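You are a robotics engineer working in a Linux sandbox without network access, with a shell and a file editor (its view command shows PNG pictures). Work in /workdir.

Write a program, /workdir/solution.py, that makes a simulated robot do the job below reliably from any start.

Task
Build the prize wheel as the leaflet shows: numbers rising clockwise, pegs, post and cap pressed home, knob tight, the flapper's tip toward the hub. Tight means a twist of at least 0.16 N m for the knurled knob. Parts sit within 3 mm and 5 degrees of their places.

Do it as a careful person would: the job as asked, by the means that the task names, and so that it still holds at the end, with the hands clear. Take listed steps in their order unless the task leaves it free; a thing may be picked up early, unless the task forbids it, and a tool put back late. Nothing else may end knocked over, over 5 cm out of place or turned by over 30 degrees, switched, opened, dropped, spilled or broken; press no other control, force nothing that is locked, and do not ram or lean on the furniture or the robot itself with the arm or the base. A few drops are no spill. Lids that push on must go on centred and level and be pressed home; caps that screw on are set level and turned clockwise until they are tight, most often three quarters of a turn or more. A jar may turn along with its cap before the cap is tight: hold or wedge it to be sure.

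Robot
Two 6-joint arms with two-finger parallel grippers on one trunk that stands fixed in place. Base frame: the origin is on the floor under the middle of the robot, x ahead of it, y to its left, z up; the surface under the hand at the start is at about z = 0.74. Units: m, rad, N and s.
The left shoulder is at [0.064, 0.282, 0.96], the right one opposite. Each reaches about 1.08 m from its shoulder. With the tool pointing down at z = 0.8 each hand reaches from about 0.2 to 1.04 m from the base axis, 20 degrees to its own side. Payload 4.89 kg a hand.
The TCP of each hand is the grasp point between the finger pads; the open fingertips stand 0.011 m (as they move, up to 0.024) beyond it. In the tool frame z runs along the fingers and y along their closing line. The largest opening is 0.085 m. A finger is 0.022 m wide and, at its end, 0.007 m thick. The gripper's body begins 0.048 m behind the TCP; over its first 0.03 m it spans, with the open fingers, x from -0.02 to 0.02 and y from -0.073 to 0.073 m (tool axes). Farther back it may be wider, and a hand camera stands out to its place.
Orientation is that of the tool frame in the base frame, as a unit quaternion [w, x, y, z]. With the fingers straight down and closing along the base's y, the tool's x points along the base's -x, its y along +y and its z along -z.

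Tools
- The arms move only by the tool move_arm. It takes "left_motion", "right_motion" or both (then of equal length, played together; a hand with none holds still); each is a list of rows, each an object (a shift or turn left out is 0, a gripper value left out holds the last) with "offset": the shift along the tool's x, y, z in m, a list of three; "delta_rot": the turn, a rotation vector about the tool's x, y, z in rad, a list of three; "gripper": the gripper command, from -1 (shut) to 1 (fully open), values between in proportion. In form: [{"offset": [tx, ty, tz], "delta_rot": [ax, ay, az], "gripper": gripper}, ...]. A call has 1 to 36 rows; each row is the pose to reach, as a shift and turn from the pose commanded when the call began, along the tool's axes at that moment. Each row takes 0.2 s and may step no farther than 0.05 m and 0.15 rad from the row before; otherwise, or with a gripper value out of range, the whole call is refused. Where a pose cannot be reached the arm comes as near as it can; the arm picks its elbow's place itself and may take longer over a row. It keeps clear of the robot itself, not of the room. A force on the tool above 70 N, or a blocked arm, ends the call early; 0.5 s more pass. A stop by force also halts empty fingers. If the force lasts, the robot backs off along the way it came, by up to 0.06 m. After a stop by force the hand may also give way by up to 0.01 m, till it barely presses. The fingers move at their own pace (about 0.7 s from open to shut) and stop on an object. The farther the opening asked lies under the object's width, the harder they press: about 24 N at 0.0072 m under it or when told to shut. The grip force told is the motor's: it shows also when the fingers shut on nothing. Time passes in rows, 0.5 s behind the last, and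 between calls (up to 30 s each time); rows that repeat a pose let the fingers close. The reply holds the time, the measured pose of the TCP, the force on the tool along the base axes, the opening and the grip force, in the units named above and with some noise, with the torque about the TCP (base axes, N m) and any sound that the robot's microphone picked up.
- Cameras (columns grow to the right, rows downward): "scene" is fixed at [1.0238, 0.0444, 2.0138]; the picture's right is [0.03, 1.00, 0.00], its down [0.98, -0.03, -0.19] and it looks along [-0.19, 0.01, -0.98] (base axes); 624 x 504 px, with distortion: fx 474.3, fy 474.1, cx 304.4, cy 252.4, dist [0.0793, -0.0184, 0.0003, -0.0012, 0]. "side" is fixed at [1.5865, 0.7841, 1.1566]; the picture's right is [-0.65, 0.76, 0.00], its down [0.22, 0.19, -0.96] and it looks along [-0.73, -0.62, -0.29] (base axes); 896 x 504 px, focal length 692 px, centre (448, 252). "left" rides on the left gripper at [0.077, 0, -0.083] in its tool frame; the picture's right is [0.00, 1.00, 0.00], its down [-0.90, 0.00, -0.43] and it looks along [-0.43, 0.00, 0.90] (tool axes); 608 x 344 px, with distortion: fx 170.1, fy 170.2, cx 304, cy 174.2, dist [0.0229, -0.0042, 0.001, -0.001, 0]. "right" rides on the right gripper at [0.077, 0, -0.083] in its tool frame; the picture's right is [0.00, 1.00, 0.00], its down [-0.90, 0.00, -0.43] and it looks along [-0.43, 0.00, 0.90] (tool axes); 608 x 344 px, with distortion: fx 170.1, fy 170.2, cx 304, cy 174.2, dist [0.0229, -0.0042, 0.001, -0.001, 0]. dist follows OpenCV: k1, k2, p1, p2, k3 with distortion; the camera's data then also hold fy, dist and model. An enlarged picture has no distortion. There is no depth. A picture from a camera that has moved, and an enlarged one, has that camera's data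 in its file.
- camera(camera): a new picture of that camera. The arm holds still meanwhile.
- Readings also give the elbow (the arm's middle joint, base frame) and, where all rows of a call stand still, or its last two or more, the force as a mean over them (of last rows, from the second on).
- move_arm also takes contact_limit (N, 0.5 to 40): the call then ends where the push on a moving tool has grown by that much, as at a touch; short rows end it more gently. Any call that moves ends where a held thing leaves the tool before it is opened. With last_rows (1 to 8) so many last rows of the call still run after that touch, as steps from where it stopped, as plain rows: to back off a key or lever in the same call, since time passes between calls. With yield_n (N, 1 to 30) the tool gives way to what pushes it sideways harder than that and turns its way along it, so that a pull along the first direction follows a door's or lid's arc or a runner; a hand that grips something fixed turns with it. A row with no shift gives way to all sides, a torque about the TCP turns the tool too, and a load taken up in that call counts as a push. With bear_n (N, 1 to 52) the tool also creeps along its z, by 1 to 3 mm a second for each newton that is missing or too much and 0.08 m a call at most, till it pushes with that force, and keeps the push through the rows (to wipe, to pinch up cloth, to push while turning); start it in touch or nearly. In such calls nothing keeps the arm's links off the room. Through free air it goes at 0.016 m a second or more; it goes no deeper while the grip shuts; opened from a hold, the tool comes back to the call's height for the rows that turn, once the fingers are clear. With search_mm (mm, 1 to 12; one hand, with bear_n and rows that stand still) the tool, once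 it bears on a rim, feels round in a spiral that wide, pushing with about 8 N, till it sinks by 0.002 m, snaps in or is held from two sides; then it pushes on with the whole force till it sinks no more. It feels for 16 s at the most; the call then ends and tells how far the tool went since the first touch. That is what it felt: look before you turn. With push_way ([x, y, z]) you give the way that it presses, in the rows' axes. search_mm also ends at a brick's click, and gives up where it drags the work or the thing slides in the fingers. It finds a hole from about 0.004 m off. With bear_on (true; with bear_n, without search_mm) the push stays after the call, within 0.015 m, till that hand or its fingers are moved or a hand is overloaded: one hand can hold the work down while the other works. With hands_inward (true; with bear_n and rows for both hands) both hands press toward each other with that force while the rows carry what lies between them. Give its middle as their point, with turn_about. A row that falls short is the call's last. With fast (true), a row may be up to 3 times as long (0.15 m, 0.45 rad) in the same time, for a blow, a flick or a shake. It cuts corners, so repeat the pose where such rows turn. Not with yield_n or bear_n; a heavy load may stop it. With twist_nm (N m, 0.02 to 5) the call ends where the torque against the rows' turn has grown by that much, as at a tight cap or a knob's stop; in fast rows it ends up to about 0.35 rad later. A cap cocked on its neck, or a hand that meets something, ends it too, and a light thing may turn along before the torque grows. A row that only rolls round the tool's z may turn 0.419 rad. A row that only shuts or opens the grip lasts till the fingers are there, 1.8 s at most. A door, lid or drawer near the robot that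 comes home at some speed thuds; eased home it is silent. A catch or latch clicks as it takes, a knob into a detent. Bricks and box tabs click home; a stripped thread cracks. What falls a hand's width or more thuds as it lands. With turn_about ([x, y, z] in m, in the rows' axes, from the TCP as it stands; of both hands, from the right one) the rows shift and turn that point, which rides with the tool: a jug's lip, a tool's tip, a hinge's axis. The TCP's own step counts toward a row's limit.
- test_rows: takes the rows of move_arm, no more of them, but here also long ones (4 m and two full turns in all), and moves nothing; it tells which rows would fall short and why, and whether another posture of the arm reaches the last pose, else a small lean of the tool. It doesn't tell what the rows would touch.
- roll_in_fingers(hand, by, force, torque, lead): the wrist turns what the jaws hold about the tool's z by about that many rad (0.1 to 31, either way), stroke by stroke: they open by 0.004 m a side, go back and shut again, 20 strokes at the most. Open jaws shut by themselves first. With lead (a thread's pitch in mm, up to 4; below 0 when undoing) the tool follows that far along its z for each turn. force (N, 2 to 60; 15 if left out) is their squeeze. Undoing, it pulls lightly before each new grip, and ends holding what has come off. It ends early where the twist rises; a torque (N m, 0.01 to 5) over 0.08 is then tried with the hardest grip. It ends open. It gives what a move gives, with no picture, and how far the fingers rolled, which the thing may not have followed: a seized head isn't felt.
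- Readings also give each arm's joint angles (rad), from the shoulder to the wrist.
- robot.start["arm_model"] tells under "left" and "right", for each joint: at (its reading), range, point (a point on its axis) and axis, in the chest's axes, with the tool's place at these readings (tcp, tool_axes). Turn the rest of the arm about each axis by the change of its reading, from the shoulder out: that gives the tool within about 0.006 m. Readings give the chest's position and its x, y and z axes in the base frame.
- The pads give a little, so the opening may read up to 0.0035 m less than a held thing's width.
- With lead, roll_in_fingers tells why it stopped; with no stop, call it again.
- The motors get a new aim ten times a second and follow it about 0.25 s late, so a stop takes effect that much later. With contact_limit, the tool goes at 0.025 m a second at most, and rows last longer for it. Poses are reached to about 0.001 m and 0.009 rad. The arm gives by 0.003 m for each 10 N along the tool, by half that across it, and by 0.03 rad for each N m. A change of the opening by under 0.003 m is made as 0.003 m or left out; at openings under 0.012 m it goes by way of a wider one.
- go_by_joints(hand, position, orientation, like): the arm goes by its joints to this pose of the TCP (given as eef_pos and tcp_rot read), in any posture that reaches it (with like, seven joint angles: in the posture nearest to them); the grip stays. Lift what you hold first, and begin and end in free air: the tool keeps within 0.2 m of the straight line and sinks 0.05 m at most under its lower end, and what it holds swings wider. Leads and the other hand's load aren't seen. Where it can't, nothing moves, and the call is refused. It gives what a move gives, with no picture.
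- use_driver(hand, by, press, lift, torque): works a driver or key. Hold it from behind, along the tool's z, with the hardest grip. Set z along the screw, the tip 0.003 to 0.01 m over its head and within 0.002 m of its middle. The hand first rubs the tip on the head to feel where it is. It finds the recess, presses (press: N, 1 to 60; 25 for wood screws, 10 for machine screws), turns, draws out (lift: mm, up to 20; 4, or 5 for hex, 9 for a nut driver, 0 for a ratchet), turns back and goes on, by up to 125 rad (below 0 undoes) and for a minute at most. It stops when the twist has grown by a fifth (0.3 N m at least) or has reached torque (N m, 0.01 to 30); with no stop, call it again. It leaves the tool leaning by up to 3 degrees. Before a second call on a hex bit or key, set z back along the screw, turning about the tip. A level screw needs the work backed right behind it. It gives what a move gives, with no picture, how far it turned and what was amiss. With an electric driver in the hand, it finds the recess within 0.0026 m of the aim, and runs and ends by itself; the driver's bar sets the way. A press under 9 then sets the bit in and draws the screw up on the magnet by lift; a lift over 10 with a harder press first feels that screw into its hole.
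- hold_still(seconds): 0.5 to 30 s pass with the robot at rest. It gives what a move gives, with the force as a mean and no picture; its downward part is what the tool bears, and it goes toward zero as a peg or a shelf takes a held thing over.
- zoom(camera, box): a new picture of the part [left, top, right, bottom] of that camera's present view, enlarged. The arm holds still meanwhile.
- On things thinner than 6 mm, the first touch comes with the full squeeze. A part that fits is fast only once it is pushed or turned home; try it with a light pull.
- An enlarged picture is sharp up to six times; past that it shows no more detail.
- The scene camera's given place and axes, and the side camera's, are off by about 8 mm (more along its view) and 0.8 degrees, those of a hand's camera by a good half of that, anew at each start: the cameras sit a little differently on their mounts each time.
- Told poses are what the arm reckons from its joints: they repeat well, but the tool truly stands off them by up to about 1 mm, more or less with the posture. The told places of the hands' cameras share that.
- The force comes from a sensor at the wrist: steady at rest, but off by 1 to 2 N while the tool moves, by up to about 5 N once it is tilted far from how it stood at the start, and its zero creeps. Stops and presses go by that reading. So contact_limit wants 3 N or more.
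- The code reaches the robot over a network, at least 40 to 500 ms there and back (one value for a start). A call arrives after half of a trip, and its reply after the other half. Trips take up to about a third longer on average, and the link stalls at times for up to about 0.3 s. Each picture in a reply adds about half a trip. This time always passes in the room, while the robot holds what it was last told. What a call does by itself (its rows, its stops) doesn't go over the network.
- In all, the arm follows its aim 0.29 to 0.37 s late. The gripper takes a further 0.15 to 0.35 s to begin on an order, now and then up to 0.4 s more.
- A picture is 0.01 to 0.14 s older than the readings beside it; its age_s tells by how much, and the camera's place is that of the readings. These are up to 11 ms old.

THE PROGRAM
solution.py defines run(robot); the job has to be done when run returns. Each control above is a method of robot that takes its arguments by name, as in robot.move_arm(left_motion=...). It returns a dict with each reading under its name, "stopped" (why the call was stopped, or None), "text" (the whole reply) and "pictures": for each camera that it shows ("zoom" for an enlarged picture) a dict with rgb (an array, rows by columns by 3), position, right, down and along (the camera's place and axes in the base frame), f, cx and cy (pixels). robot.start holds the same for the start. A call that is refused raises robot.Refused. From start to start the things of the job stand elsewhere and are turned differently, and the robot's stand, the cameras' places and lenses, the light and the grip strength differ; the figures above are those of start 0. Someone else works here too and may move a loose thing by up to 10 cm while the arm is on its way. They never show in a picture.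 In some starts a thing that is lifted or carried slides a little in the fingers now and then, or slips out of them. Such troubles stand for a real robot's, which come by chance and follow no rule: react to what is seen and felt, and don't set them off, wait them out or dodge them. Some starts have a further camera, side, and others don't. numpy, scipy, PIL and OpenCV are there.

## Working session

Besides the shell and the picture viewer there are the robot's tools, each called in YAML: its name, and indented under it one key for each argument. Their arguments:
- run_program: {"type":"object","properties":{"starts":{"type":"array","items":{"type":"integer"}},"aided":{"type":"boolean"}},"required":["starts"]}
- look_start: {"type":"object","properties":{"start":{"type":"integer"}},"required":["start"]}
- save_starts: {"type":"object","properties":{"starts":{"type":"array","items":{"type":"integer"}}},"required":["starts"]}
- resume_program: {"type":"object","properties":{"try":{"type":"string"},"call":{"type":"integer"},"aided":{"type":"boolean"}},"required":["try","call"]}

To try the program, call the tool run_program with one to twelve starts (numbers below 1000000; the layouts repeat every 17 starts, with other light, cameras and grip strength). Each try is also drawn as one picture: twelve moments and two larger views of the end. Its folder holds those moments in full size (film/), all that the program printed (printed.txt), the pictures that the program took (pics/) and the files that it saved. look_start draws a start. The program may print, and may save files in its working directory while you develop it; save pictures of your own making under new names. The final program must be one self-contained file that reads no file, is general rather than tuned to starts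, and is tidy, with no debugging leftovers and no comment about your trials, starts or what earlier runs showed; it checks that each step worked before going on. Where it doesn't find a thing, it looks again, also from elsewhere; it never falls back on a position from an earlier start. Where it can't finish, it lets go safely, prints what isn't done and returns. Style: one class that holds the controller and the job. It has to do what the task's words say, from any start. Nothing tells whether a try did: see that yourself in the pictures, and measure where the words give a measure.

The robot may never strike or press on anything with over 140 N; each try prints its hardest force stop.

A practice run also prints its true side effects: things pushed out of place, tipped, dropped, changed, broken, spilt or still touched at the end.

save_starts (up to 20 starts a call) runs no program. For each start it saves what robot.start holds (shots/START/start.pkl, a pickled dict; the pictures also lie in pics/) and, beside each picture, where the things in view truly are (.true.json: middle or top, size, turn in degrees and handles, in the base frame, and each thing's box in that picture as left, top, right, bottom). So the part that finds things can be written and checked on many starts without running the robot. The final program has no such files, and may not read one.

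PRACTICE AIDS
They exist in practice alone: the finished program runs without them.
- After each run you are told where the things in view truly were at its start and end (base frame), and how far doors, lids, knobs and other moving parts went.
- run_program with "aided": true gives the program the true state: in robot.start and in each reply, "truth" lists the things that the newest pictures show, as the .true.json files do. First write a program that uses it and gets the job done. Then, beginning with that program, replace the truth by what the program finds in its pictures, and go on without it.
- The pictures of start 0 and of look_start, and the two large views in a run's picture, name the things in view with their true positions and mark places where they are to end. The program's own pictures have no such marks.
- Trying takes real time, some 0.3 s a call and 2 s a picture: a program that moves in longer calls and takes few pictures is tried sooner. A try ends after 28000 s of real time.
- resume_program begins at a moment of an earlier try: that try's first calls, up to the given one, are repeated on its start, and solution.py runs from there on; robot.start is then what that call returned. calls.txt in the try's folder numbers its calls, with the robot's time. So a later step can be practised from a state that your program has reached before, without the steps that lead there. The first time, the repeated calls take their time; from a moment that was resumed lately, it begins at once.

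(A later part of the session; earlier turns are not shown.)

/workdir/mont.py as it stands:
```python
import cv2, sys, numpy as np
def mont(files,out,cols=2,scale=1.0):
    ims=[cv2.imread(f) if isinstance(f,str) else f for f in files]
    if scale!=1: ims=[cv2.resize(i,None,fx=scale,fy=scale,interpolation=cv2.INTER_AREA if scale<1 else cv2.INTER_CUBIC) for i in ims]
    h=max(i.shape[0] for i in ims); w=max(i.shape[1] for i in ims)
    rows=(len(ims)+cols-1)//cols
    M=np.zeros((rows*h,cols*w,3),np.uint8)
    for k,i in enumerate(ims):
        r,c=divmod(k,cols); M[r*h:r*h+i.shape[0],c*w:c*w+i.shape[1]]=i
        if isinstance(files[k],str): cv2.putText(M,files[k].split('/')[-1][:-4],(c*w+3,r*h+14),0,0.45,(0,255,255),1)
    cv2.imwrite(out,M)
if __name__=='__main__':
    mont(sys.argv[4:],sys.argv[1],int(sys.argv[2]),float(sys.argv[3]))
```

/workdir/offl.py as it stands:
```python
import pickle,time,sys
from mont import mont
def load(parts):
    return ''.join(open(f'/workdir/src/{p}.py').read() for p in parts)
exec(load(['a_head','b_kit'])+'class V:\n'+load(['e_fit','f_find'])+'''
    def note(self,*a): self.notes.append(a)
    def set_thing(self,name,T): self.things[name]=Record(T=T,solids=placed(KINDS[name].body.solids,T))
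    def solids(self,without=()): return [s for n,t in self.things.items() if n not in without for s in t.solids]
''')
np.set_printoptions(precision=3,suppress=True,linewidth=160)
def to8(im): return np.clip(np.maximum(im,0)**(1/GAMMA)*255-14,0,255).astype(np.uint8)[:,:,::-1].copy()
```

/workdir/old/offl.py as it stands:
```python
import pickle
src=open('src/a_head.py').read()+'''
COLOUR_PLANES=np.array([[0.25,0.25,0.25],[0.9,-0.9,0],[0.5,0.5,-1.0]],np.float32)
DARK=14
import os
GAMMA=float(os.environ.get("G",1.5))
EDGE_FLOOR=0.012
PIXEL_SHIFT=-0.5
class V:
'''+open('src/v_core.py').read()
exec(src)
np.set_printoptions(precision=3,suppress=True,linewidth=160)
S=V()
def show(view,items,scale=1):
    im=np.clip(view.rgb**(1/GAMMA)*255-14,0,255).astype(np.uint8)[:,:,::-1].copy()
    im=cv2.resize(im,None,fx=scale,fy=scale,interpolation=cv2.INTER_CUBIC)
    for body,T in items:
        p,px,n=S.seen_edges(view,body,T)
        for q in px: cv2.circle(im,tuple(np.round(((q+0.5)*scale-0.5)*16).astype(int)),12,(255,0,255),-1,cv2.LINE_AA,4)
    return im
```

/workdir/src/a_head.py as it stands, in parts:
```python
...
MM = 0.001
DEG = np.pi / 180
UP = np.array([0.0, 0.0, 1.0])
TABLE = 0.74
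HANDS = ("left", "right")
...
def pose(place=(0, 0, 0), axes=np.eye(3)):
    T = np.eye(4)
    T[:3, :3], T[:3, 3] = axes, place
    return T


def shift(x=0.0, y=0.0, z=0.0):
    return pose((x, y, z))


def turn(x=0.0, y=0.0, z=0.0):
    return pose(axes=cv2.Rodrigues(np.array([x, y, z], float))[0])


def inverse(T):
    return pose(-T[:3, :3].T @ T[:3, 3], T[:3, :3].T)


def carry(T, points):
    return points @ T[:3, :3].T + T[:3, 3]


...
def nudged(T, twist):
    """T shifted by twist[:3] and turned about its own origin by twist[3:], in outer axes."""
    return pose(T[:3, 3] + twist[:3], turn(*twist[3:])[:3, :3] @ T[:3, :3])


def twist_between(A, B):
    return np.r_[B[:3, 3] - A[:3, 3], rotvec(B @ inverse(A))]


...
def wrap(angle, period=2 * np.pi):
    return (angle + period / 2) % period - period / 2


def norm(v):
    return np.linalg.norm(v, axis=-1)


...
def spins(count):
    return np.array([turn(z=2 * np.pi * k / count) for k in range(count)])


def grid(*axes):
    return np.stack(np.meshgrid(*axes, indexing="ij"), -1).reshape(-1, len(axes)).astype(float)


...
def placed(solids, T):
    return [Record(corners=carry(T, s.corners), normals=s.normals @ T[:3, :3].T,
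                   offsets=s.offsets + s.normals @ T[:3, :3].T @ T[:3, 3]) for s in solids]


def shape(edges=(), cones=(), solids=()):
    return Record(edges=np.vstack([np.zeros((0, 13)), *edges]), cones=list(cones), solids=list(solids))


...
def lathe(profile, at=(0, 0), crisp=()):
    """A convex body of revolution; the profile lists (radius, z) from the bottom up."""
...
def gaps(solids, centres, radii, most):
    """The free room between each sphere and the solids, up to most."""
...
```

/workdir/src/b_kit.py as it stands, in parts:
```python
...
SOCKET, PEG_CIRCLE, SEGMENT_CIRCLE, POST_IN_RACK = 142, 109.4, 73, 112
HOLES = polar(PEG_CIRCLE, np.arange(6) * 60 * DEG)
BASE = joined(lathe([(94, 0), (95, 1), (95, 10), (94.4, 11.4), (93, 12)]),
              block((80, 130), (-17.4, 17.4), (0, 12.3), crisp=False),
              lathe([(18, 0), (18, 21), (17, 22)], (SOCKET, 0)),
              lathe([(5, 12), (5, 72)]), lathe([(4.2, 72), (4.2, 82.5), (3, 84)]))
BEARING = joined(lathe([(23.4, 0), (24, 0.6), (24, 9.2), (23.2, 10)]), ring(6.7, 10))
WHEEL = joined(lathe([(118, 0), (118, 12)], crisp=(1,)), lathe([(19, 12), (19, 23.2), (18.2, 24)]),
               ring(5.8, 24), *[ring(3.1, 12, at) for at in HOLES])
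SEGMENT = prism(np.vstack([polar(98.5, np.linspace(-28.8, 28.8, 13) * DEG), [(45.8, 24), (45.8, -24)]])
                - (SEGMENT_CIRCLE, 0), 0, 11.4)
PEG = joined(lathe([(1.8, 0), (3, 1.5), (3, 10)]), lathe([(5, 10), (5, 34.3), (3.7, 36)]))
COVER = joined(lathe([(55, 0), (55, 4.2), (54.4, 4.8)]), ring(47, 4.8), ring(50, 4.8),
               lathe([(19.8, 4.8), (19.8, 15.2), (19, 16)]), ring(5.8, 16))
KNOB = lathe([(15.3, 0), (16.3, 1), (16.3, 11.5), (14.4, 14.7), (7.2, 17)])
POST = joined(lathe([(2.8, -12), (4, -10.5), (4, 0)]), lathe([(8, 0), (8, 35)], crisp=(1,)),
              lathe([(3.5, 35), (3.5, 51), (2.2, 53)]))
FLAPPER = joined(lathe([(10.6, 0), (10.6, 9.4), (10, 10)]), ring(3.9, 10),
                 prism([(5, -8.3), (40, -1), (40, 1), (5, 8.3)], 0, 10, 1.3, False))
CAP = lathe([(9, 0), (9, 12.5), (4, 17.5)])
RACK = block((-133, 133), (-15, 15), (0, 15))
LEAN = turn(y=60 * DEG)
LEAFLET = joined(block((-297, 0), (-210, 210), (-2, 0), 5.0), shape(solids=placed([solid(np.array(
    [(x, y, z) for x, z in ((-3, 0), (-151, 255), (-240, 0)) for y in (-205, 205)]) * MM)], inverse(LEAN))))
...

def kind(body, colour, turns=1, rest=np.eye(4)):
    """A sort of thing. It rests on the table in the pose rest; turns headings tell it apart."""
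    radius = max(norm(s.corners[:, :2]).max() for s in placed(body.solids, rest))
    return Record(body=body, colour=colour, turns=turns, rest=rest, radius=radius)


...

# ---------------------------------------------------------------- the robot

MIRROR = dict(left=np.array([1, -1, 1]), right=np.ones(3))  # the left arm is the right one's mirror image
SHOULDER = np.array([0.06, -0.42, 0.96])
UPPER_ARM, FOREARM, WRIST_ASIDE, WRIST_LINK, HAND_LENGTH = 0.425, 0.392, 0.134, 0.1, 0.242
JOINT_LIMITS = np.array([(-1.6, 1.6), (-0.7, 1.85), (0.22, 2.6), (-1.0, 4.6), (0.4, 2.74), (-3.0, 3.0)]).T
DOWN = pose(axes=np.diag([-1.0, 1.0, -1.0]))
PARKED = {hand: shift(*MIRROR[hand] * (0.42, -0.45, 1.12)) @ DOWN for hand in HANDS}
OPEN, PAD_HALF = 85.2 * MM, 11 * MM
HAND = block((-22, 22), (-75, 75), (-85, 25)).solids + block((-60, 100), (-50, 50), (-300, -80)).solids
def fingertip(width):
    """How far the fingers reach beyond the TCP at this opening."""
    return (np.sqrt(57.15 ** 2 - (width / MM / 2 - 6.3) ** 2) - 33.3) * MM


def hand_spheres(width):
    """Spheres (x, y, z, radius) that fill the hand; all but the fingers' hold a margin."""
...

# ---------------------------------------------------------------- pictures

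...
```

```bash
cd /workdir; python3 - <<'E'
s=open('src/b_kit.py').read()
# split: robot section first, since grasps need the finger geometry
a=s.index('# ---------------------------------------------------------------- the robot'); b=s.index('# ---------------------------------------------------------------- pictures')
robot=s[a:b]; s=robot+s[:a]+s[b:]
a=s.index('def kind('); b=s.index('# ---------------------------------------------------------------- pictures')
s=s[:a]+'''def grasps(width, low, angles=(0,), tilts=(0, 12, 24, 35, 45), at=(0, 0)):
    """Tool poses over a resting part. The closing line is level, at one of the angles to the part's
    y; the tool leans about it by a tilt, either way, and the pads end low above the part's foot."""
    tip, out = fingertip(width * MM), []
    for angle, tilt in grid(angles, np.union1d(tilts, np.negative(tilts))) * DEG:
        tool = turn(z=angle) @ DOWN @ turn(y=tilt)
        touch = carry(tool, np.array([-8 * MM * np.clip(tilt / (15 * DEG), -1, 1), 0, tip - 3 * MM]))
        lowest = carry(tool, np.array([(side * PAD_HALF, 0, tip) for side in (-1, 1)]))[:, 2].min()
        out.append(Record(tool=shift(*(np.array(at) * MM - touch[:2]), low * MM - lowest) @ tool,
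                          width=width * MM, tilt=tilt))
    return out


def kind(body, colour, turns=1, holds=(), rest=np.eye(4)):
    """A sort of thing. It rests on the table in the pose rest, and turns headings tell it apart."""
    corners = np.vstack([s.corners for s in body.solids])
    holds = [Record(**{**vars(hold), "tool": inverse(rest) @ hold.tool}) for hold in holds]
    return Record(body=body, colour=colour, turns=turns, holds=holds, rest=rest, corners=corners,
                  radius=norm(carry(rest, corners)[:, :2]).max())


PEG_HOLDS = grasps(10, 0.8, (0, 180), (0, 15, 25, 35, 45), (9, 0)) + grasps(10, 0.8, (0, 180), (0, 20), (-2, 0)) \\
    + [hold for y in (-7, 0, 7) for hold in grasps(36, 1, (90, 270), (0,), (-2, y))] \\
    + grasps(36, 0.8, (90, 270), (20, 40), (-2, 0))
SEGMENTS = [f"segment {k + 1}" for k in range(6)]
PEGS = [f"peg {k + 1}" for k in range(6)]
KINDS = dict(
    base=kind(BASE, "enamel", 24),
    wheel=kind(WHEEL, "wood", 1, grasps(38, 14)),
    rack=kind(RACK, "teak", 72),
    leaflet=kind(LEAFLET, None, 120, rest=LEAN),
    cover=kind(COVER, "black", 1, grasps(39.6, 6.8)),
    **{name: kind(SEGMENT, colour, 36, grasps(52.7, 5.5, (90, 270), at=(-0.9, 0)))
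       for name, colour in zip(SEGMENTS, ("red", "yellow", "green", "white", "blue", "orange"))},
    post=kind(POST, "steel", 1, grasps(16, 12, tilts=(0, 12, 24))),
    bearing=kind(BEARING, "steel", 1, grasps(48, 1.8)),
    knob=kind(KNOB, "brass", 1, grasps(32.6, 2)),
    flapper=kind(FLAPPER, "red", 24, grasps(21.2, 1.8, (0, 180))),
    cap=kind(CAP, "black", 1, grasps(18, 2.5)),
    **dict.fromkeys(PEGS, kind(PEG, "brass", 24, PEG_HOLDS, shift(z=5 * MM) @ turn(y=90 * DEG) @ shift(z=-20 * MM))))

# Where each part belongs: on which thing, and the poses in its frame that would do.
ROUND = spins(24)
SEATS = dict(
    bearing=("base", shift(z=12 * MM) @ ROUND),
    wheel=("base", shift(z=22 * MM) @ ROUND),
    cover=("base", shift(z=46 * MM) @ ROUND),
    knob=("base", shift(z=72 * MM) @ ROUND),
    post=("base", shift(SOCKET * MM, 0, 22 * MM) @ ROUND),
    flapper=("base", np.array([shift(SOCKET * MM, 0, 57 * MM) @ turn(z=np.pi)])),
    cap=("base", shift(SOCKET * MM, 0, 67 * MM) @ ROUND),
    **dict.fromkeys(SEGMENTS, ("wheel", turn(z=30 * DEG) @ spins(6) @ shift(SEGMENT_CIRCLE * MM, 0, 12 * MM))),
    **dict.fromkeys(PEGS, ("wheel", np.vstack([shift(*at * MM, 2 * MM) @ ROUND for at in HOLES]))))
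SKIRT = lathe([(118, -22), (118, 0)]).solids + lathe([(103, 12), (103, 16)]).solids
BUILT = lathe([(118, 0), (118, 60)]).solids

'''+s[b:]
open('src/b_kit.py','w').write(s)
E
cat > src/d_arm.py <<'E'
    # ------------------------------------------------------------ the arms and the room around them

    @staticmethod
    def joints_for(hand, tools):
        """Pan, lift, elbow, pitch, bend and roll that give the tool these poses, elbow up."""
        x, z, place = (tools[..., :3, k] * MIRROR[hand] for k in (0, 2, 3))
        wrist = place - HAND_LENGTH * z - SHOULDER
        pan = np.arctan2(wrist[..., 1], wrist[..., 0]) - np.arcsin(WRIST_ASIDE / np.maximum(norm(wrist[..., :2]), WRIST_ASIDE))
        out = np.stack([np.cos(pan), np.sin(pan), 0 * pan], -1)
        bend = np.arccos(np.clip((z * np.cross(UP, out)).sum(-1), -1, 1))
        pitch = np.arctan2(-(z * out).sum(-1), -z[..., 2])
        back = np.sin(pitch)[..., None] * UP - np.cos(pitch)[..., None] * out
        far, high = ((wrist + WRIST_LINK * back) * out).sum(-1), wrist[..., 2] + WRIST_LINK * back[..., 2]
        elbow = np.arccos(np.clip((far ** 2 + high ** 2 - UPPER_ARM ** 2 - FOREARM ** 2) / (2 * UPPER_ARM * FOREARM), -1, 1))
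        lift = np.arctan2(far, high) - np.arctan2(FOREARM * np.sin(elbow), UPPER_ARM + FOREARM * np.cos(elbow))
        roll = np.arctan2((z * np.cross(back, x)).sum(-1), (back * x).sum(-1))
        return np.stack([pan, lift, elbow, pitch, bend, roll], -1)

    @staticmethod
    def arm_at(hand, joints):
        """The tool's poses at rows of joints, and the centres of the spheres that fill the arm."""
        (s1, s2, _, s4, s5, s6), (c1, c2, _, c4, c5, c6) = np.sin(joints).T[..., None], np.cos(joints).T[..., None]
        slope = joints[:, 1:3].sum(1)[:, None]
        out, aside = np.c_[c1, s1, 0 * c1], np.c_[-s1, c1, 0 * c1]
        upper, fore = UPPER_ARM * (s2 * out + c2 * UP), FOREARM * (np.sin(slope) * out + np.cos(slope) * UP)
        link = c4 * out - s4 * UP
        z = c5 * aside - s5 * (s4 * out + c4 * UP)
        x = -c6 * link - s6 * np.cross(z, link)
        limbs = np.stack([upper, fore, aside, WRIST_LINK * link], 1)
        place = SHOULDER + upper + fore + WRIST_ASIDE * aside + WRIST_LINK * link + HAND_LENGTH * z
        x, z, place = (v * MIRROR[hand] for v in (x, z, place))
        tools = np.tile(np.eye(4), (len(joints), 1, 1))
        tools[:, :3] = np.stack([x, np.cross(z, x), z, place], -1)
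        return tools, (SHOULDER + ARM_SPHERES[:, :4] @ limbs) * MIRROR[hand]

    def in_range(self, joints):
        return ((joints > JOINT_LIMITS[0]) & (joints < JOINT_LIMITS[1])).all(-1)

    def solids(self, without=()):
        return [s for name, thing in self.things.items() if name not in without for s in thing.solids]

    def room(self, hand, tools, spheres, solids, most=12 * MM):
        """The free room around each sphere of the hand and the arm, at each pose of the tool."""
        centres = np.concatenate([spheres[:, :3] @ tools[:, :3, :3].transpose(0, 2, 1) + tools[:, None, :3, 3],
                                  self.arm_at(hand, self.joints_for(hand, tools))[1]], 1)
        radii = np.r_[spheres[:, 3], ARM_SPHERES[:, 4]]
        other = placed(HAND, PARKED[HANDS[hand == "left"]])
        room = gaps(solids + other, centres.reshape(-1, 3), np.tile(radii, len(tools)), most).reshape(centres.shape[:2])
        return np.where(centres[..., 2] - radii < TABLE, -1.0, room)

    def effort(self, hand, tools, width, solids):
        """How awkward it is to bring the tool straight down to each pose; infinite where it can't be done."""
        joints, above = self.joints_for(hand, tools), self.joints_for(hand, shift(z=HOVER) @ tools)
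        able = self.in_range(joints) & self.in_range(above) & (np.abs(joints - above)[:, 5] < 1)
        cost = np.full(len(tools), np.inf)
        if able.any():
            room = self.room(hand, tools[able], hand_spheres(width), solids)
            _, _, elbow, _, bend, roll = np.maximum(joints, above * (0, 0, 0, 0, 0, 1))[able].T if False else joints[able].T
            cost[able] = 0.12 * ((1 - room / (12 * MM)) ** 4).sum(1) + np.where(room.min(1) < 0.8 * MM, np.inf, 0) \
                + 2 * np.maximum(0.55 - np.minimum(elbow, above[able, 2]), 0) + 0.02 * roll ** 2 \
                + 0.3 * (bend - np.pi / 2) ** 2
        return cost

    def line(self, start, goal, step=10 * MM):
        twist = twist_between(start, goal)
        count = int(max(norm(twist[:3]) / step, norm(twist[3:]) / 0.03)) + 1
        return np.array([nudged(start, twist * k / count) for k in range(count + 1)])

    def route(self, hand, start, goal, spheres, solids):
        """The lowest free way from start to goal: up, over by the joints, and down. None if there is none."""
        ends = self.joints_for(hand, np.array([start, goal]))
        best, most = None, 0.0
        for height in (0.0, 0.1, 0.13, 0.17, 0.22, 0.28, 0.35, 0.42):
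            raised = ends.copy()
            for joints, tool in zip(raised, (start, goal)):
                joints[1] -= max(TABLE + height - tool[2, 3], 0) / (UPPER_ARM * np.sin(joints[1]) + FOREARM * np.sin(joints[1] + joints[2]))
            stops = [ends[0], *raised, ends[1]]
            legs = [np.linspace(a, b, int(np.abs((b - a) * (1, 1, 1, 0.5, 0.5, 0.3)).sum() / 0.012) + 2) for a, b in zip(stops, stops[1:])]
            tools = self.arm_at(hand, np.vstack(legs))[0]
            room = self.room(hand, tools, spheres, solids, WAY_ROOM)
            over = slice(len(legs[0]), len(tools) - len(legs[2]))
            allowed = np.minimum(room[[0, -1]].min(0), WAY_ROOM) - 1 * MM
            spare = min((room - np.minimum(allowed, 3 * MM)).min() + WAY_ROOM,
                        (room[over] - np.where(spheres_close(room), allowed, WAY_ROOM - 1 * MM)).min() + WAY_ROOM) if False else 0
        return best

E
cat > src/g_plan.py <<'E'
    # ------------------------------------------------------------ planning

    def seats(self, name):
        """The poses, in the frame of the thing that takes it, in which the part may be fitted."""
        host, seats = SEATS[name]
        if name in SEGMENTS[1:]:
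            first = self.things[SEGMENTS[0]].seat
            seats = np.array([turn(z=-60 * DEG * SEGMENTS.index(name)) @ first])
        for peg in PEGS if name in PEGS else ():
            if self.things[peg].seat is not None:
                seats = seats[norm(seats[:, :3, 3] - self.things[peg].seat[:3, 3]) > 20 * MM]
        return host, seats

    def hold_costs(self, name, poses, solids, wanted=True, spare=6 * MM):
        """For each hand, grasp and pose of the part, the effort of holding it there."""
        holds = KINDS[name].holds
        costs = np.full((2, len(holds), len(poses)), np.inf)
        for k, hand in enumerate(HANDS):
            for width in {hold.width for hold in holds}:
                chosen = np.flatnonzero(np.broadcast_to(wanted, costs.shape[:2])[k] & [hold.width == width for hold in holds])
                if len(chosen):
                    tools = np.vstack([poses @ holds[g].tool for g in chosen])
                    costs[k, chosen] = self.effort(hand, tools, width + spare, solids).reshape(len(chosen), -1)
        return costs

    def takes(self, name, T, solids):
        """The alike poses of a part that rests at T, and the effort of taking it by each hand and grasp."""
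        sort = KINDS[name]
        poses = T @ ROUND if sort.turns == 1 else T[None]
        leaning = np.array([(hold.tilt / (45 * DEG)) ** 2 for hold in sort.holds]) * (0.2 if name in PEGS else 0.8)
        return poses, self.hold_costs(name, poses, solids) + leaning[:, None]

    def finishes(self, name, wanted):
        """For each hand and grasp the least effort of fitting the part, its seat, and by how much the
        wheel has to be turned first."""
        host, seats = self.seats(name)
        leans = np.array([np.arccos(-hold.tool[2, 2]) for hold in KINDS[name].holds])
        wanted = wanted & (leans < (1 if name == "knob" else 66) * DEG)
        start = self.things[host].T
        best = Record(cost=np.full(wanted.shape, np.inf), seat=np.zeros((*wanted.shape, 4, 4)), turn=np.zeros(wanted.shape))
        period = 360 if name in SEGMENTS[1:] or (name in PEGS and len(seats) < len(SEATS[name][1])) else 60
        for angle in wrap(np.arange(0, period if host == "wheel" else 1, 30) * DEG, period * DEG):
            self.set_thing(host, start @ turn(z=angle))
            costs = self.hold_costs(name, self.things[host].T @ seats, self.solids([name]), wanted)
            least = costs.min(2) + (angle != 0) * (TURN_COST + 0.1 * abs(angle))
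            better = least < best.cost
            best.cost[better], best.seat[better], best.turn[better] = least[better], seats[costs.argmin(2)][better], angle
            if best.cost.min() < TURN_COST and not wanted.all():
                break
        self.set_thing(host, start)
        return best

    def free_spots(self, name, count=14):
        """Places on the table, near the arms, where the part is in nothing's way."""
        spots = grid(*[np.arange(low + 0.08, high - 0.08, 0.02) for low, high in self.table.T])
        centres = np.c_[spots, np.full(len(spots), TABLE + 8 * MM)]
        solids = self.solids([name]) + placed(BUILT, self.things["base"].T)
        spare = gaps(solids, centres, np.full(len(spots), KINDS[name].radius), 0.06)
        far = np.array([norm(spots - (SHOULDER * MIRROR[hand])[:2]) for hand in HANDS])
        chosen = []
        for distance in (far.max(0), far[0] + 0.5 * far[1], far[1] + 0.5 * far[0]):
            merit = np.where(spare > 15 * MM, 3 * spare - distance, -np.inf)
            for _ in range(count // 3):
                for spot in chosen:
                    merit[norm(spots - spot) < 0.07] = -np.inf
                if np.isfinite(merit.max()):
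                    chosen.append(spots[merit.argmax()])
        return chosen

    def plan(self, name, aside=False):
        """The part's next move: into its seat, else to a place from where it can get there. None if no
        hand can take it."""
        sort, solids = KINDS[name], self.solids()
        poses, take = self.takes(name, self.things[name].T, solids)
        first = take.min(2)
        if not np.isfinite(first).any():
            return None

        def move(costs, **rest):
            k, g = np.unravel_index(costs.argmin(), costs.shape)
            return Record(name=name, hand=HANDS[k], hold=sort.holds[g], part=poses[take[k, g].argmin()],
                          cost=costs[k, g], **{key: value[k, g] for key, value in rest.items()})

        best = Record(cost=np.inf)
        if not aside:
            end = self.finishes(name, np.isfinite(first))
            best = move(first + end.cost, seat=end.seat, turn=end.turn)
            if best.cost < STAGE_COST + first.min() + 1:
                return best
        last = np.zeros(first.shape) if aside else self.finishes(name, np.ones(first.shape, bool)).cost
        solids = self.solids([name])
        for spot in self.free_spots(name):
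            poses_there = shift(*spot, TABLE) @ spins(12) @ sort.rest
            there = self.hold_costs(name, poses_there, solids, np.isfinite(first) | np.isfinite(last))
            onward = (there + last[..., None]).min((0, 1))
            costs = first[..., None] + there + (onward.min() if sort.turns == 1 else onward) + STAGE_COST
            if costs.min() < best.cost:
                best = move(costs.min(2), place=poses_there[costs.argmin(2)])
        return best if np.isfinite(best.cost) else None

E
python3 - <<'E'
s=open('/workdir/src/b_kit.py').read()
s=s.replace("(0.22, 2.6), (-1.0, 4.6), (0.4, 2.74)","(0.22, 2.6), (-1.25, 1.25), (0.4, 2.74)")
s=s.replace('''OPEN, PAD_HALF''','''# Spheres along upper arm, elbow, forearm and wrist: shares of the two long limbs, the offset to the
# inner side, the share of the wrist's link, and the radius with a margin.
ARM_SPHERES = np.array([*[(k, 0, 0.138, 0, 0.058) for k in np.linspace(0.3, 0.9, 8)],
                        *[(1, 0, k, 0, 0.066) for k in (0.03, 0.09, 0.145)],
                        *[(1, k, 0.007, 0, 0.048) for k in np.linspace(0.1, 0.9, 9)],
                        *[(1, 1, k, 0, 0.051) for k in (-0.01, 0.04, 0.09, 0.134)],
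                        *[(1, 1, 0.134, k, 0.051) for k in (0.5, 1.1)]])
HOVER, WAY_ROOM, TURN_COST, STAGE_COST = 50 * MM, 20 * MM, 1.0, 2.5
OPEN, PAD_HALF''')
open('/workdir/src/b_kit.py','w').write(s)
s=open('/workdir/offl.py').read()
a=s.index("exec(load"); b=s.index("np.set_print")
s=s[:a]+'''exec(load(['a_head','b_kit'])+'class V:\\n'+load(['d_arm','e_fit','f_find','g_plan'])+"""
    def note(self,*a): self.notes.append(a)
    def set_thing(self,name,T,seat=None):
        old=self.things.get(name)
        if seat is None and old is not None: seat=old.seat
        self.things[name]=Record(T=T,seat=seat,solids=placed(KINDS[name].body.solids+(SKIRT if name=='wheel' and seat is not None else []),T))
        for n,t in self.things.items():
            if t.seat is not None and SEATS[n][0]==name: self.set_thing(n,T@t.seat)
""")
'''+s[b:]
open('/workdir/offl.py','w').write(s)
E
cat > t_plan.py <<'E'
from offl import *
S=V()
st=pickle.load(open('shots/0/start.pkl','rb'))
for h in HANDS:
    q=st[h+'_tcp_rot']; T=pose(st[h+'_eef_pos'],Rotation.from_quat([*q[1:],q[0]]).as_matrix())
    j=S.joints_for(h,T[None]); print(j,st[h+'_joint angles'],np.abs(S.arm_at(h,j)[0]-T).max())
    T=T@turn(0.3,-0.4,1); print(np.abs(S.arm_at(h,S.joints_for(h,T[None]))[0]-T).max())
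for s in map(int,sys.argv[1:]) if len(sys.argv)>1 else range(17):
    S.things={}; S.notes=[]
    G=pickle.load(open(f'survey/layout{s}.pkl','rb'))
    for n,T in G.items(): S.set_thing(n,T)
    b=G['base'][:2,3]; S.table=np.array([[b[0]-0.42,b[1]-0.58],[b[0]+0.4,b[1]+0.6]])
    out=[];t0=time.time()
    for n in ['bearing','wheel',*SEGMENTS,*PEGS,'cover','knob','post','flapper','cap']:
        txt=n[:3]+n[-1]+':'
        for k in range(3):
            m=S.plan(n)
            if m is None: txt+='NONE'; S.set_thing(n,S.things[SEATS[n][0]].T@S.seats(n)[1][0],S.seats(n)[1][0]); break
            txt+='%s%+d/%.1f'%(m.hand[0].upper(),round(m.hold.tilt/DEG),m.cost)
            if hasattr(m,'place'):
                S.set_thing(n,m.place); txt+='>(%.2f,%.2f)'%tuple(m.place[:2,3]); continue
            host=SEATS[n][0]
            if m.turn: S.set_thing(host,S.things[host].T@turn(z=m.turn)); txt+='T%d'%round(m.turn/DEG)
            S.set_thing(n,S.things[host].T@m.seat,m.seat); break
        out.append(txt)
    print(s,'%.0fs'%(time.time()-t0),' '.join(out),flush=True)
E
python3 t_plan.py
```

```text
[[-0.032  0.214  1.479 -0.     1.571 -0.032]] [-0.031, 0.215, 0.0, 1.478, 1.691, 1.571, -0.031] 2.220446049250313e-16
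1.6653345369377348e-16
[[ 0.275  0.128  1.65  -0.001  1.569  0.275]] [0.276, 0.127, 0.0, 1.649, 1.778, 1.569, 0.276] 1.1102230246251565e-16
2.220446049250313e-16
0 1s beag:L-24/0.6 whel:R+12/0.5 seg1:R-12/0.6 seg2:L-12/0.7 seg3:L-12/0.7 seg4:L-12/0.7 seg5:L+12/0.7 seg6:L-12/0.7 peg1:R+0/3.0>(0.38,-0.53)R+45/0.6 peg2:L-25/0.9 peg3:R+0/3.3>(0.44,0.38)L+45/0.6 peg4:R-35/0.9 peg5:R+20/3.5>(0.46,0.28)L+45/0.8 peg6:R+45/2.1T-120 covr:R+12/0.5 knob:R+0/0.6 post:R-12/0.9 flar:R-12/0.5 capp:L-24/0.7
1 1s beag:L-24/0.6 whel:L+12/0.5 seg1:R+12/0.6 seg2:R+12/0.7 seg3:R+12/0.6 seg4:R+12/0.6 seg5:R+12/0.6 seg6:L+12/0.6 peg1:R-15/2.9>(0.26,0.13)R+45/0.5 peg2:R+35/0.8 peg3:R+35/0.8 peg4:R-35/0.9 peg5:R+0/3.0>(0.28,-0.17)L-45/0.6 peg6:R+0/3.2>(0.25,0.16)L+45/0.7 covr:L+12/0.5 knob:L+0/0.6 post:L-12/0.9 flar:L-12/0.5 capp:L-12/0.5
2 2s beag:L-24/0.6 whel:R+12/0.5 seg1:R-12/0.6 seg2:L-12/0.8 seg3:L-12/0.7 seg4:L-12/0.7 seg5:L-12/0.6 seg6:R-12/0.6 peg1:R+20/3.0>(0.61,0.14)L+45/0.6 peg2:R-15/3.0>(0.53,-0.59)R+45/0.7 peg3:R+15/3.1>(0.57,-0.61)R-45/0.7 peg4:L-25/3.2>(0.49,0.30)L+45/0.7 peg5:R+0/4.1>(0.49,0.30)L+45/1.7T-60 peg6:R-25/1.5 covr:R+12/0.5 knob:L-12/3.0>(0.51,0.28)R+0/0.6 post:R-12/0.9 flar:L-12/0.5 capp:L+12/0.6
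3 0s beag:R-24/0.6 whel:R+12/0.5 seg1:R-24/0.6 seg2:L+12/0.6 seg3:L+12/0.7 seg4:L-12/0.7 seg5:L+12/0.7 seg6:L-12/0.7 peg1:R+45/0.7 peg2:NONE peg3:NONE peg4:L+35/0.8 peg5:R+45/0.7 peg6:R-45/1.0 covr:R+12/0.5 knob:R+0/0.6 post:R-12/0.9 flar:L+12/0.5 capp:R-12/0.5
4 1s beag:L-24/0.6 whel:R-12/0.5 seg1:L-35/0.9 seg2:L-12/1.8T60 seg3:L-24/1.8T-90 seg4:R+12/0.7 seg5:L+12/0.7 seg6:L-12/0.7 peg1:R+45/0.8 peg2:R+15/3.0>(0.55,0.25)L+45/0.6 peg3:R+0/3.3>(0.44,-0.54)R+45/0.7 peg4:L-25/1.3 peg5:L+45/2.0T-30 peg6:L+35/2.0T150 covr:R+12/0.5 knob:L-12/3.0>(0.51,0.30)R+0/0.6 post:R-12/0.9 flar:L+12/0.5 capp:L-12/0.6
5 1s beag:L-24/0.6 whel:R-12/0.5 seg1:L+12/0.6 seg2:L+12/0.6 seg3:L+12/0.7 seg4:R+12/0.7 seg5:L+12/0.7 seg6:L+0/1.0 peg1:R-45/0.7 peg2:R+0/3.0>(0.38,-0.53)R+45/0.6 peg3:R+45/0.7 peg4:L-20/3.4>(0.46,0.30)L+45/0.7 peg5:R-15/3.2>(0.50,0.35)L+45/0.9 peg6:R-15/4.2>(0.50,0.35)L+45/1.7T90 covr:R+12/0.5 knob:R+0/0.6 post:R-12/0.9 flar:L-12/0.5 capp:R-12/0.5
6 1s beag:L-24/0.6 whel:R+12/0.5 seg1:L-12/0.6 seg2:R+12/0.7 seg3:L-24/1.7T-30 seg4:L-12/0.6 seg5:L-24/0.7 seg6:NONE peg1:L+0/3.0>(0.43,0.31)L+45/0.6 peg2:L+45/1.1 peg3:R+45/0.7 peg4:R-25/0.9 peg5:R+45/1.2 peg6:L+35/2.0T120 covr:R+12/0.5 knob:L-35/3.7>(0.51,0.28)R+0/0.6 post:R-12/0.9 flar:R+12/0.5 capp:R-12/0.6
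7 0s beag:R-24/0.6 whel:R-12/0.5 seg1:L-12/0.6 seg2:NONE seg3:L-12/1.8T120 seg4:R+12/0.7 seg5:L-24/0.8 seg6:NONE peg1:R+45/0.8 peg2:R+45/0.9 peg3:NONE peg4:R+35/0.9 peg5:L+45/1.0 peg6:NONE covr:R+12/0.5 knob:L+0/0.8 post:L+12/0.9 flar:R+12/0.5 capp:R-12/0.6
8 0s beag:L-24/0.6 whel:R+12/0.5 seg1:R+12/0.6 seg2:L-12/0.7 seg3:L+24/1.9 seg4:R+12/0.6 seg5:L-12/0.7 seg6:L-24/0.8 peg1:L+35/0.8 peg2:R-45/0.7 peg3:L+45/0.8 peg4:R+45/0.7 peg5:R-15/3.3>(0.48,0.35)L+45/0.8 peg6:R-45/2.0T-60 covr:R+12/0.5 knob:R+0/0.6 post:L+12/0.9 flar:L+12/0.5 capp:L+12/0.6
9 0s beag:L-35/1.0 whel:R-12/0.5 seg1:R-24/0.7 seg2:L+24/0.8 seg3:L-24/1.8T60 seg4:L-35/2.0T-90 seg5:L-24/1.8T-60 seg6:L-24/0.7 peg1:R+0/3.0>(0.54,0.29)L+45/0.6 peg2:R-35/0.9 peg3:NONE peg4:NONE peg5:R+45/0.9 peg6:R-45/1.2 covr:R+12/0.5 knob:R+0/0.6 post:R-12/0.9 flar:R-12/0.5 capp:R-12/0.6
10 1s beag:R-24/0.6 whel:R+12/0.5 seg1:L-12/0.6 seg2:R+12/0.7 seg3:L-12/0.7 seg4:R+12/0.7 seg5:L+12/0.7 seg6:L+12/0.6 peg1:L+15/3.0>(0.59,0.34)L-45/0.7 peg2:L-20/3.1>(0.51,0.27)L+45/0.6 peg3:R-45/0.8 peg4:NONE peg5:R+0/3.2>(0.43,-0.37)R+45/0.8 peg6:L-25/2.8T-60 covr:R+12/0.5 knob:R+0/0.6 post:R-12/0.9 flar:L+12/0.5 capp:R-12/0.6
11 1s beag:L-24/0.6 whel:R-12/0.5 seg1:R-12/0.6 seg2:L-24/0.6 seg3:NONE seg4:R-12/0.8 seg5:L-24/0.7 seg6:L+12/0.7 peg1:R-25/1.1 peg2:R-20/3.2>(0.56,0.18)L+45/0.6 peg3:L-25/1.1 peg4:R+15/3.3>(0.51,-0.60)R-45/0.9 peg5:R+35/2.0T60 peg6:R+45/2.0T30 covr:R-12/0.5 knob:NONE post:R-12/0.9 flar:NONE capp:R-12/0.6
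12 1s beag:L-45/1.2 whel:R+12/0.5 seg1:L-12/0.6 seg2:L+12/0.7 seg3:L+12/0.7 seg4:L-12/0.7 seg5:R-24/0.8 seg6:L-12/0.7 peg1:R-20/3.2>(0.46,0.26)L+45/0.6 peg2:R+0/3.1>(0.38,-0.54)R+45/0.6 peg3:L-25/0.9 peg4:R-25/1.2 peg5:R+45/1.7T30 peg6:NONE covr:R+12/0.5 knob:L+0/0.6 post:L+12/0.9 flar:R-12/0.5 capp:R-12/0.6
13 1s beag:L-24/0.6 whel:R+12/0.5 seg1:L+12/0.6 seg2:R+12/0.7 seg3:L-12/0.7 seg4:L-12/0.7 seg5:L+12/0.7 seg6:L-12/0.6 peg1:L-45/0.6 peg2:L+45/0.7 peg3:R+45/0.8 peg4:R-45/0.9 peg5:L-20/3.4>(0.46,0.28)L+45/0.8 peg6:R+0/4.4>(0.44,0.38)L+45/1.7T90 covr:R+12/0.5 knob:L+0/0.6 post:R-12/0.9 flar:L+12/0.5 capp:L+12/0.6
14 1s beag:L-24/0.6 whel:R+12/0.5 seg1:L-12/0.6 seg2:L-12/1.7T60 seg3:L-12/1.8T60 seg4:R+12/0.7 seg5:L+24/0.8 seg6:L-24/1.9T-60 peg1:L-35/0.8 peg2:R+20/3.0>(0.43,-0.50)R+45/0.6 peg3:L+45/0.6 peg4:R-45/0.8 peg5:R+25/3.4>(0.55,0.23)L-45/0.8 peg6:L-45/1.9T30 covr:R+12/0.5 knob:L-24/3.1>(0.57,0.29)R+0/0.6 post:L+12/0.9 flar:L+12/0.6 capp:R-12/0.6
15 0s beag:R+24/0.6 whel:R+12/0.5 seg1:L-12/0.6 seg2:R-12/0.7 seg3:L-45/1.8 seg4:R+12/0.6 seg5:NONE seg6:NONE peg1:R+45/0.7 peg2:R+45/0.7 peg3:R+45/1.0 peg4:L+45/0.8 peg5:R+15/3.2>(0.54,0.21)L-45/0.8 peg6:L+35/1.9T90 covr:R+12/0.5 knob:R+0/0.6 post:L+12/0.9 flar:L+12/0.5 capp:L+12/0.5
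16 1s beag:R+24/0.6 whel:R+12/0.5 seg1:L-24/0.8 seg2:L+12/0.7 seg3:L+12/0.6 seg4:R+12/0.7 seg5:R-12/0.7 seg6:R+12/0.7 peg1:R+15/3.1>(0.44,0.29)L+45/0.6 peg2:NONE peg3:R+45/0.8 peg4:L-45/0.8 peg5:R-25/1.1 peg6:NONE covr:R+12/0.5 knob:R+0/0.6 post:L+12/0.9 flar:L+12/0.5 capp:L+12/0.6
```

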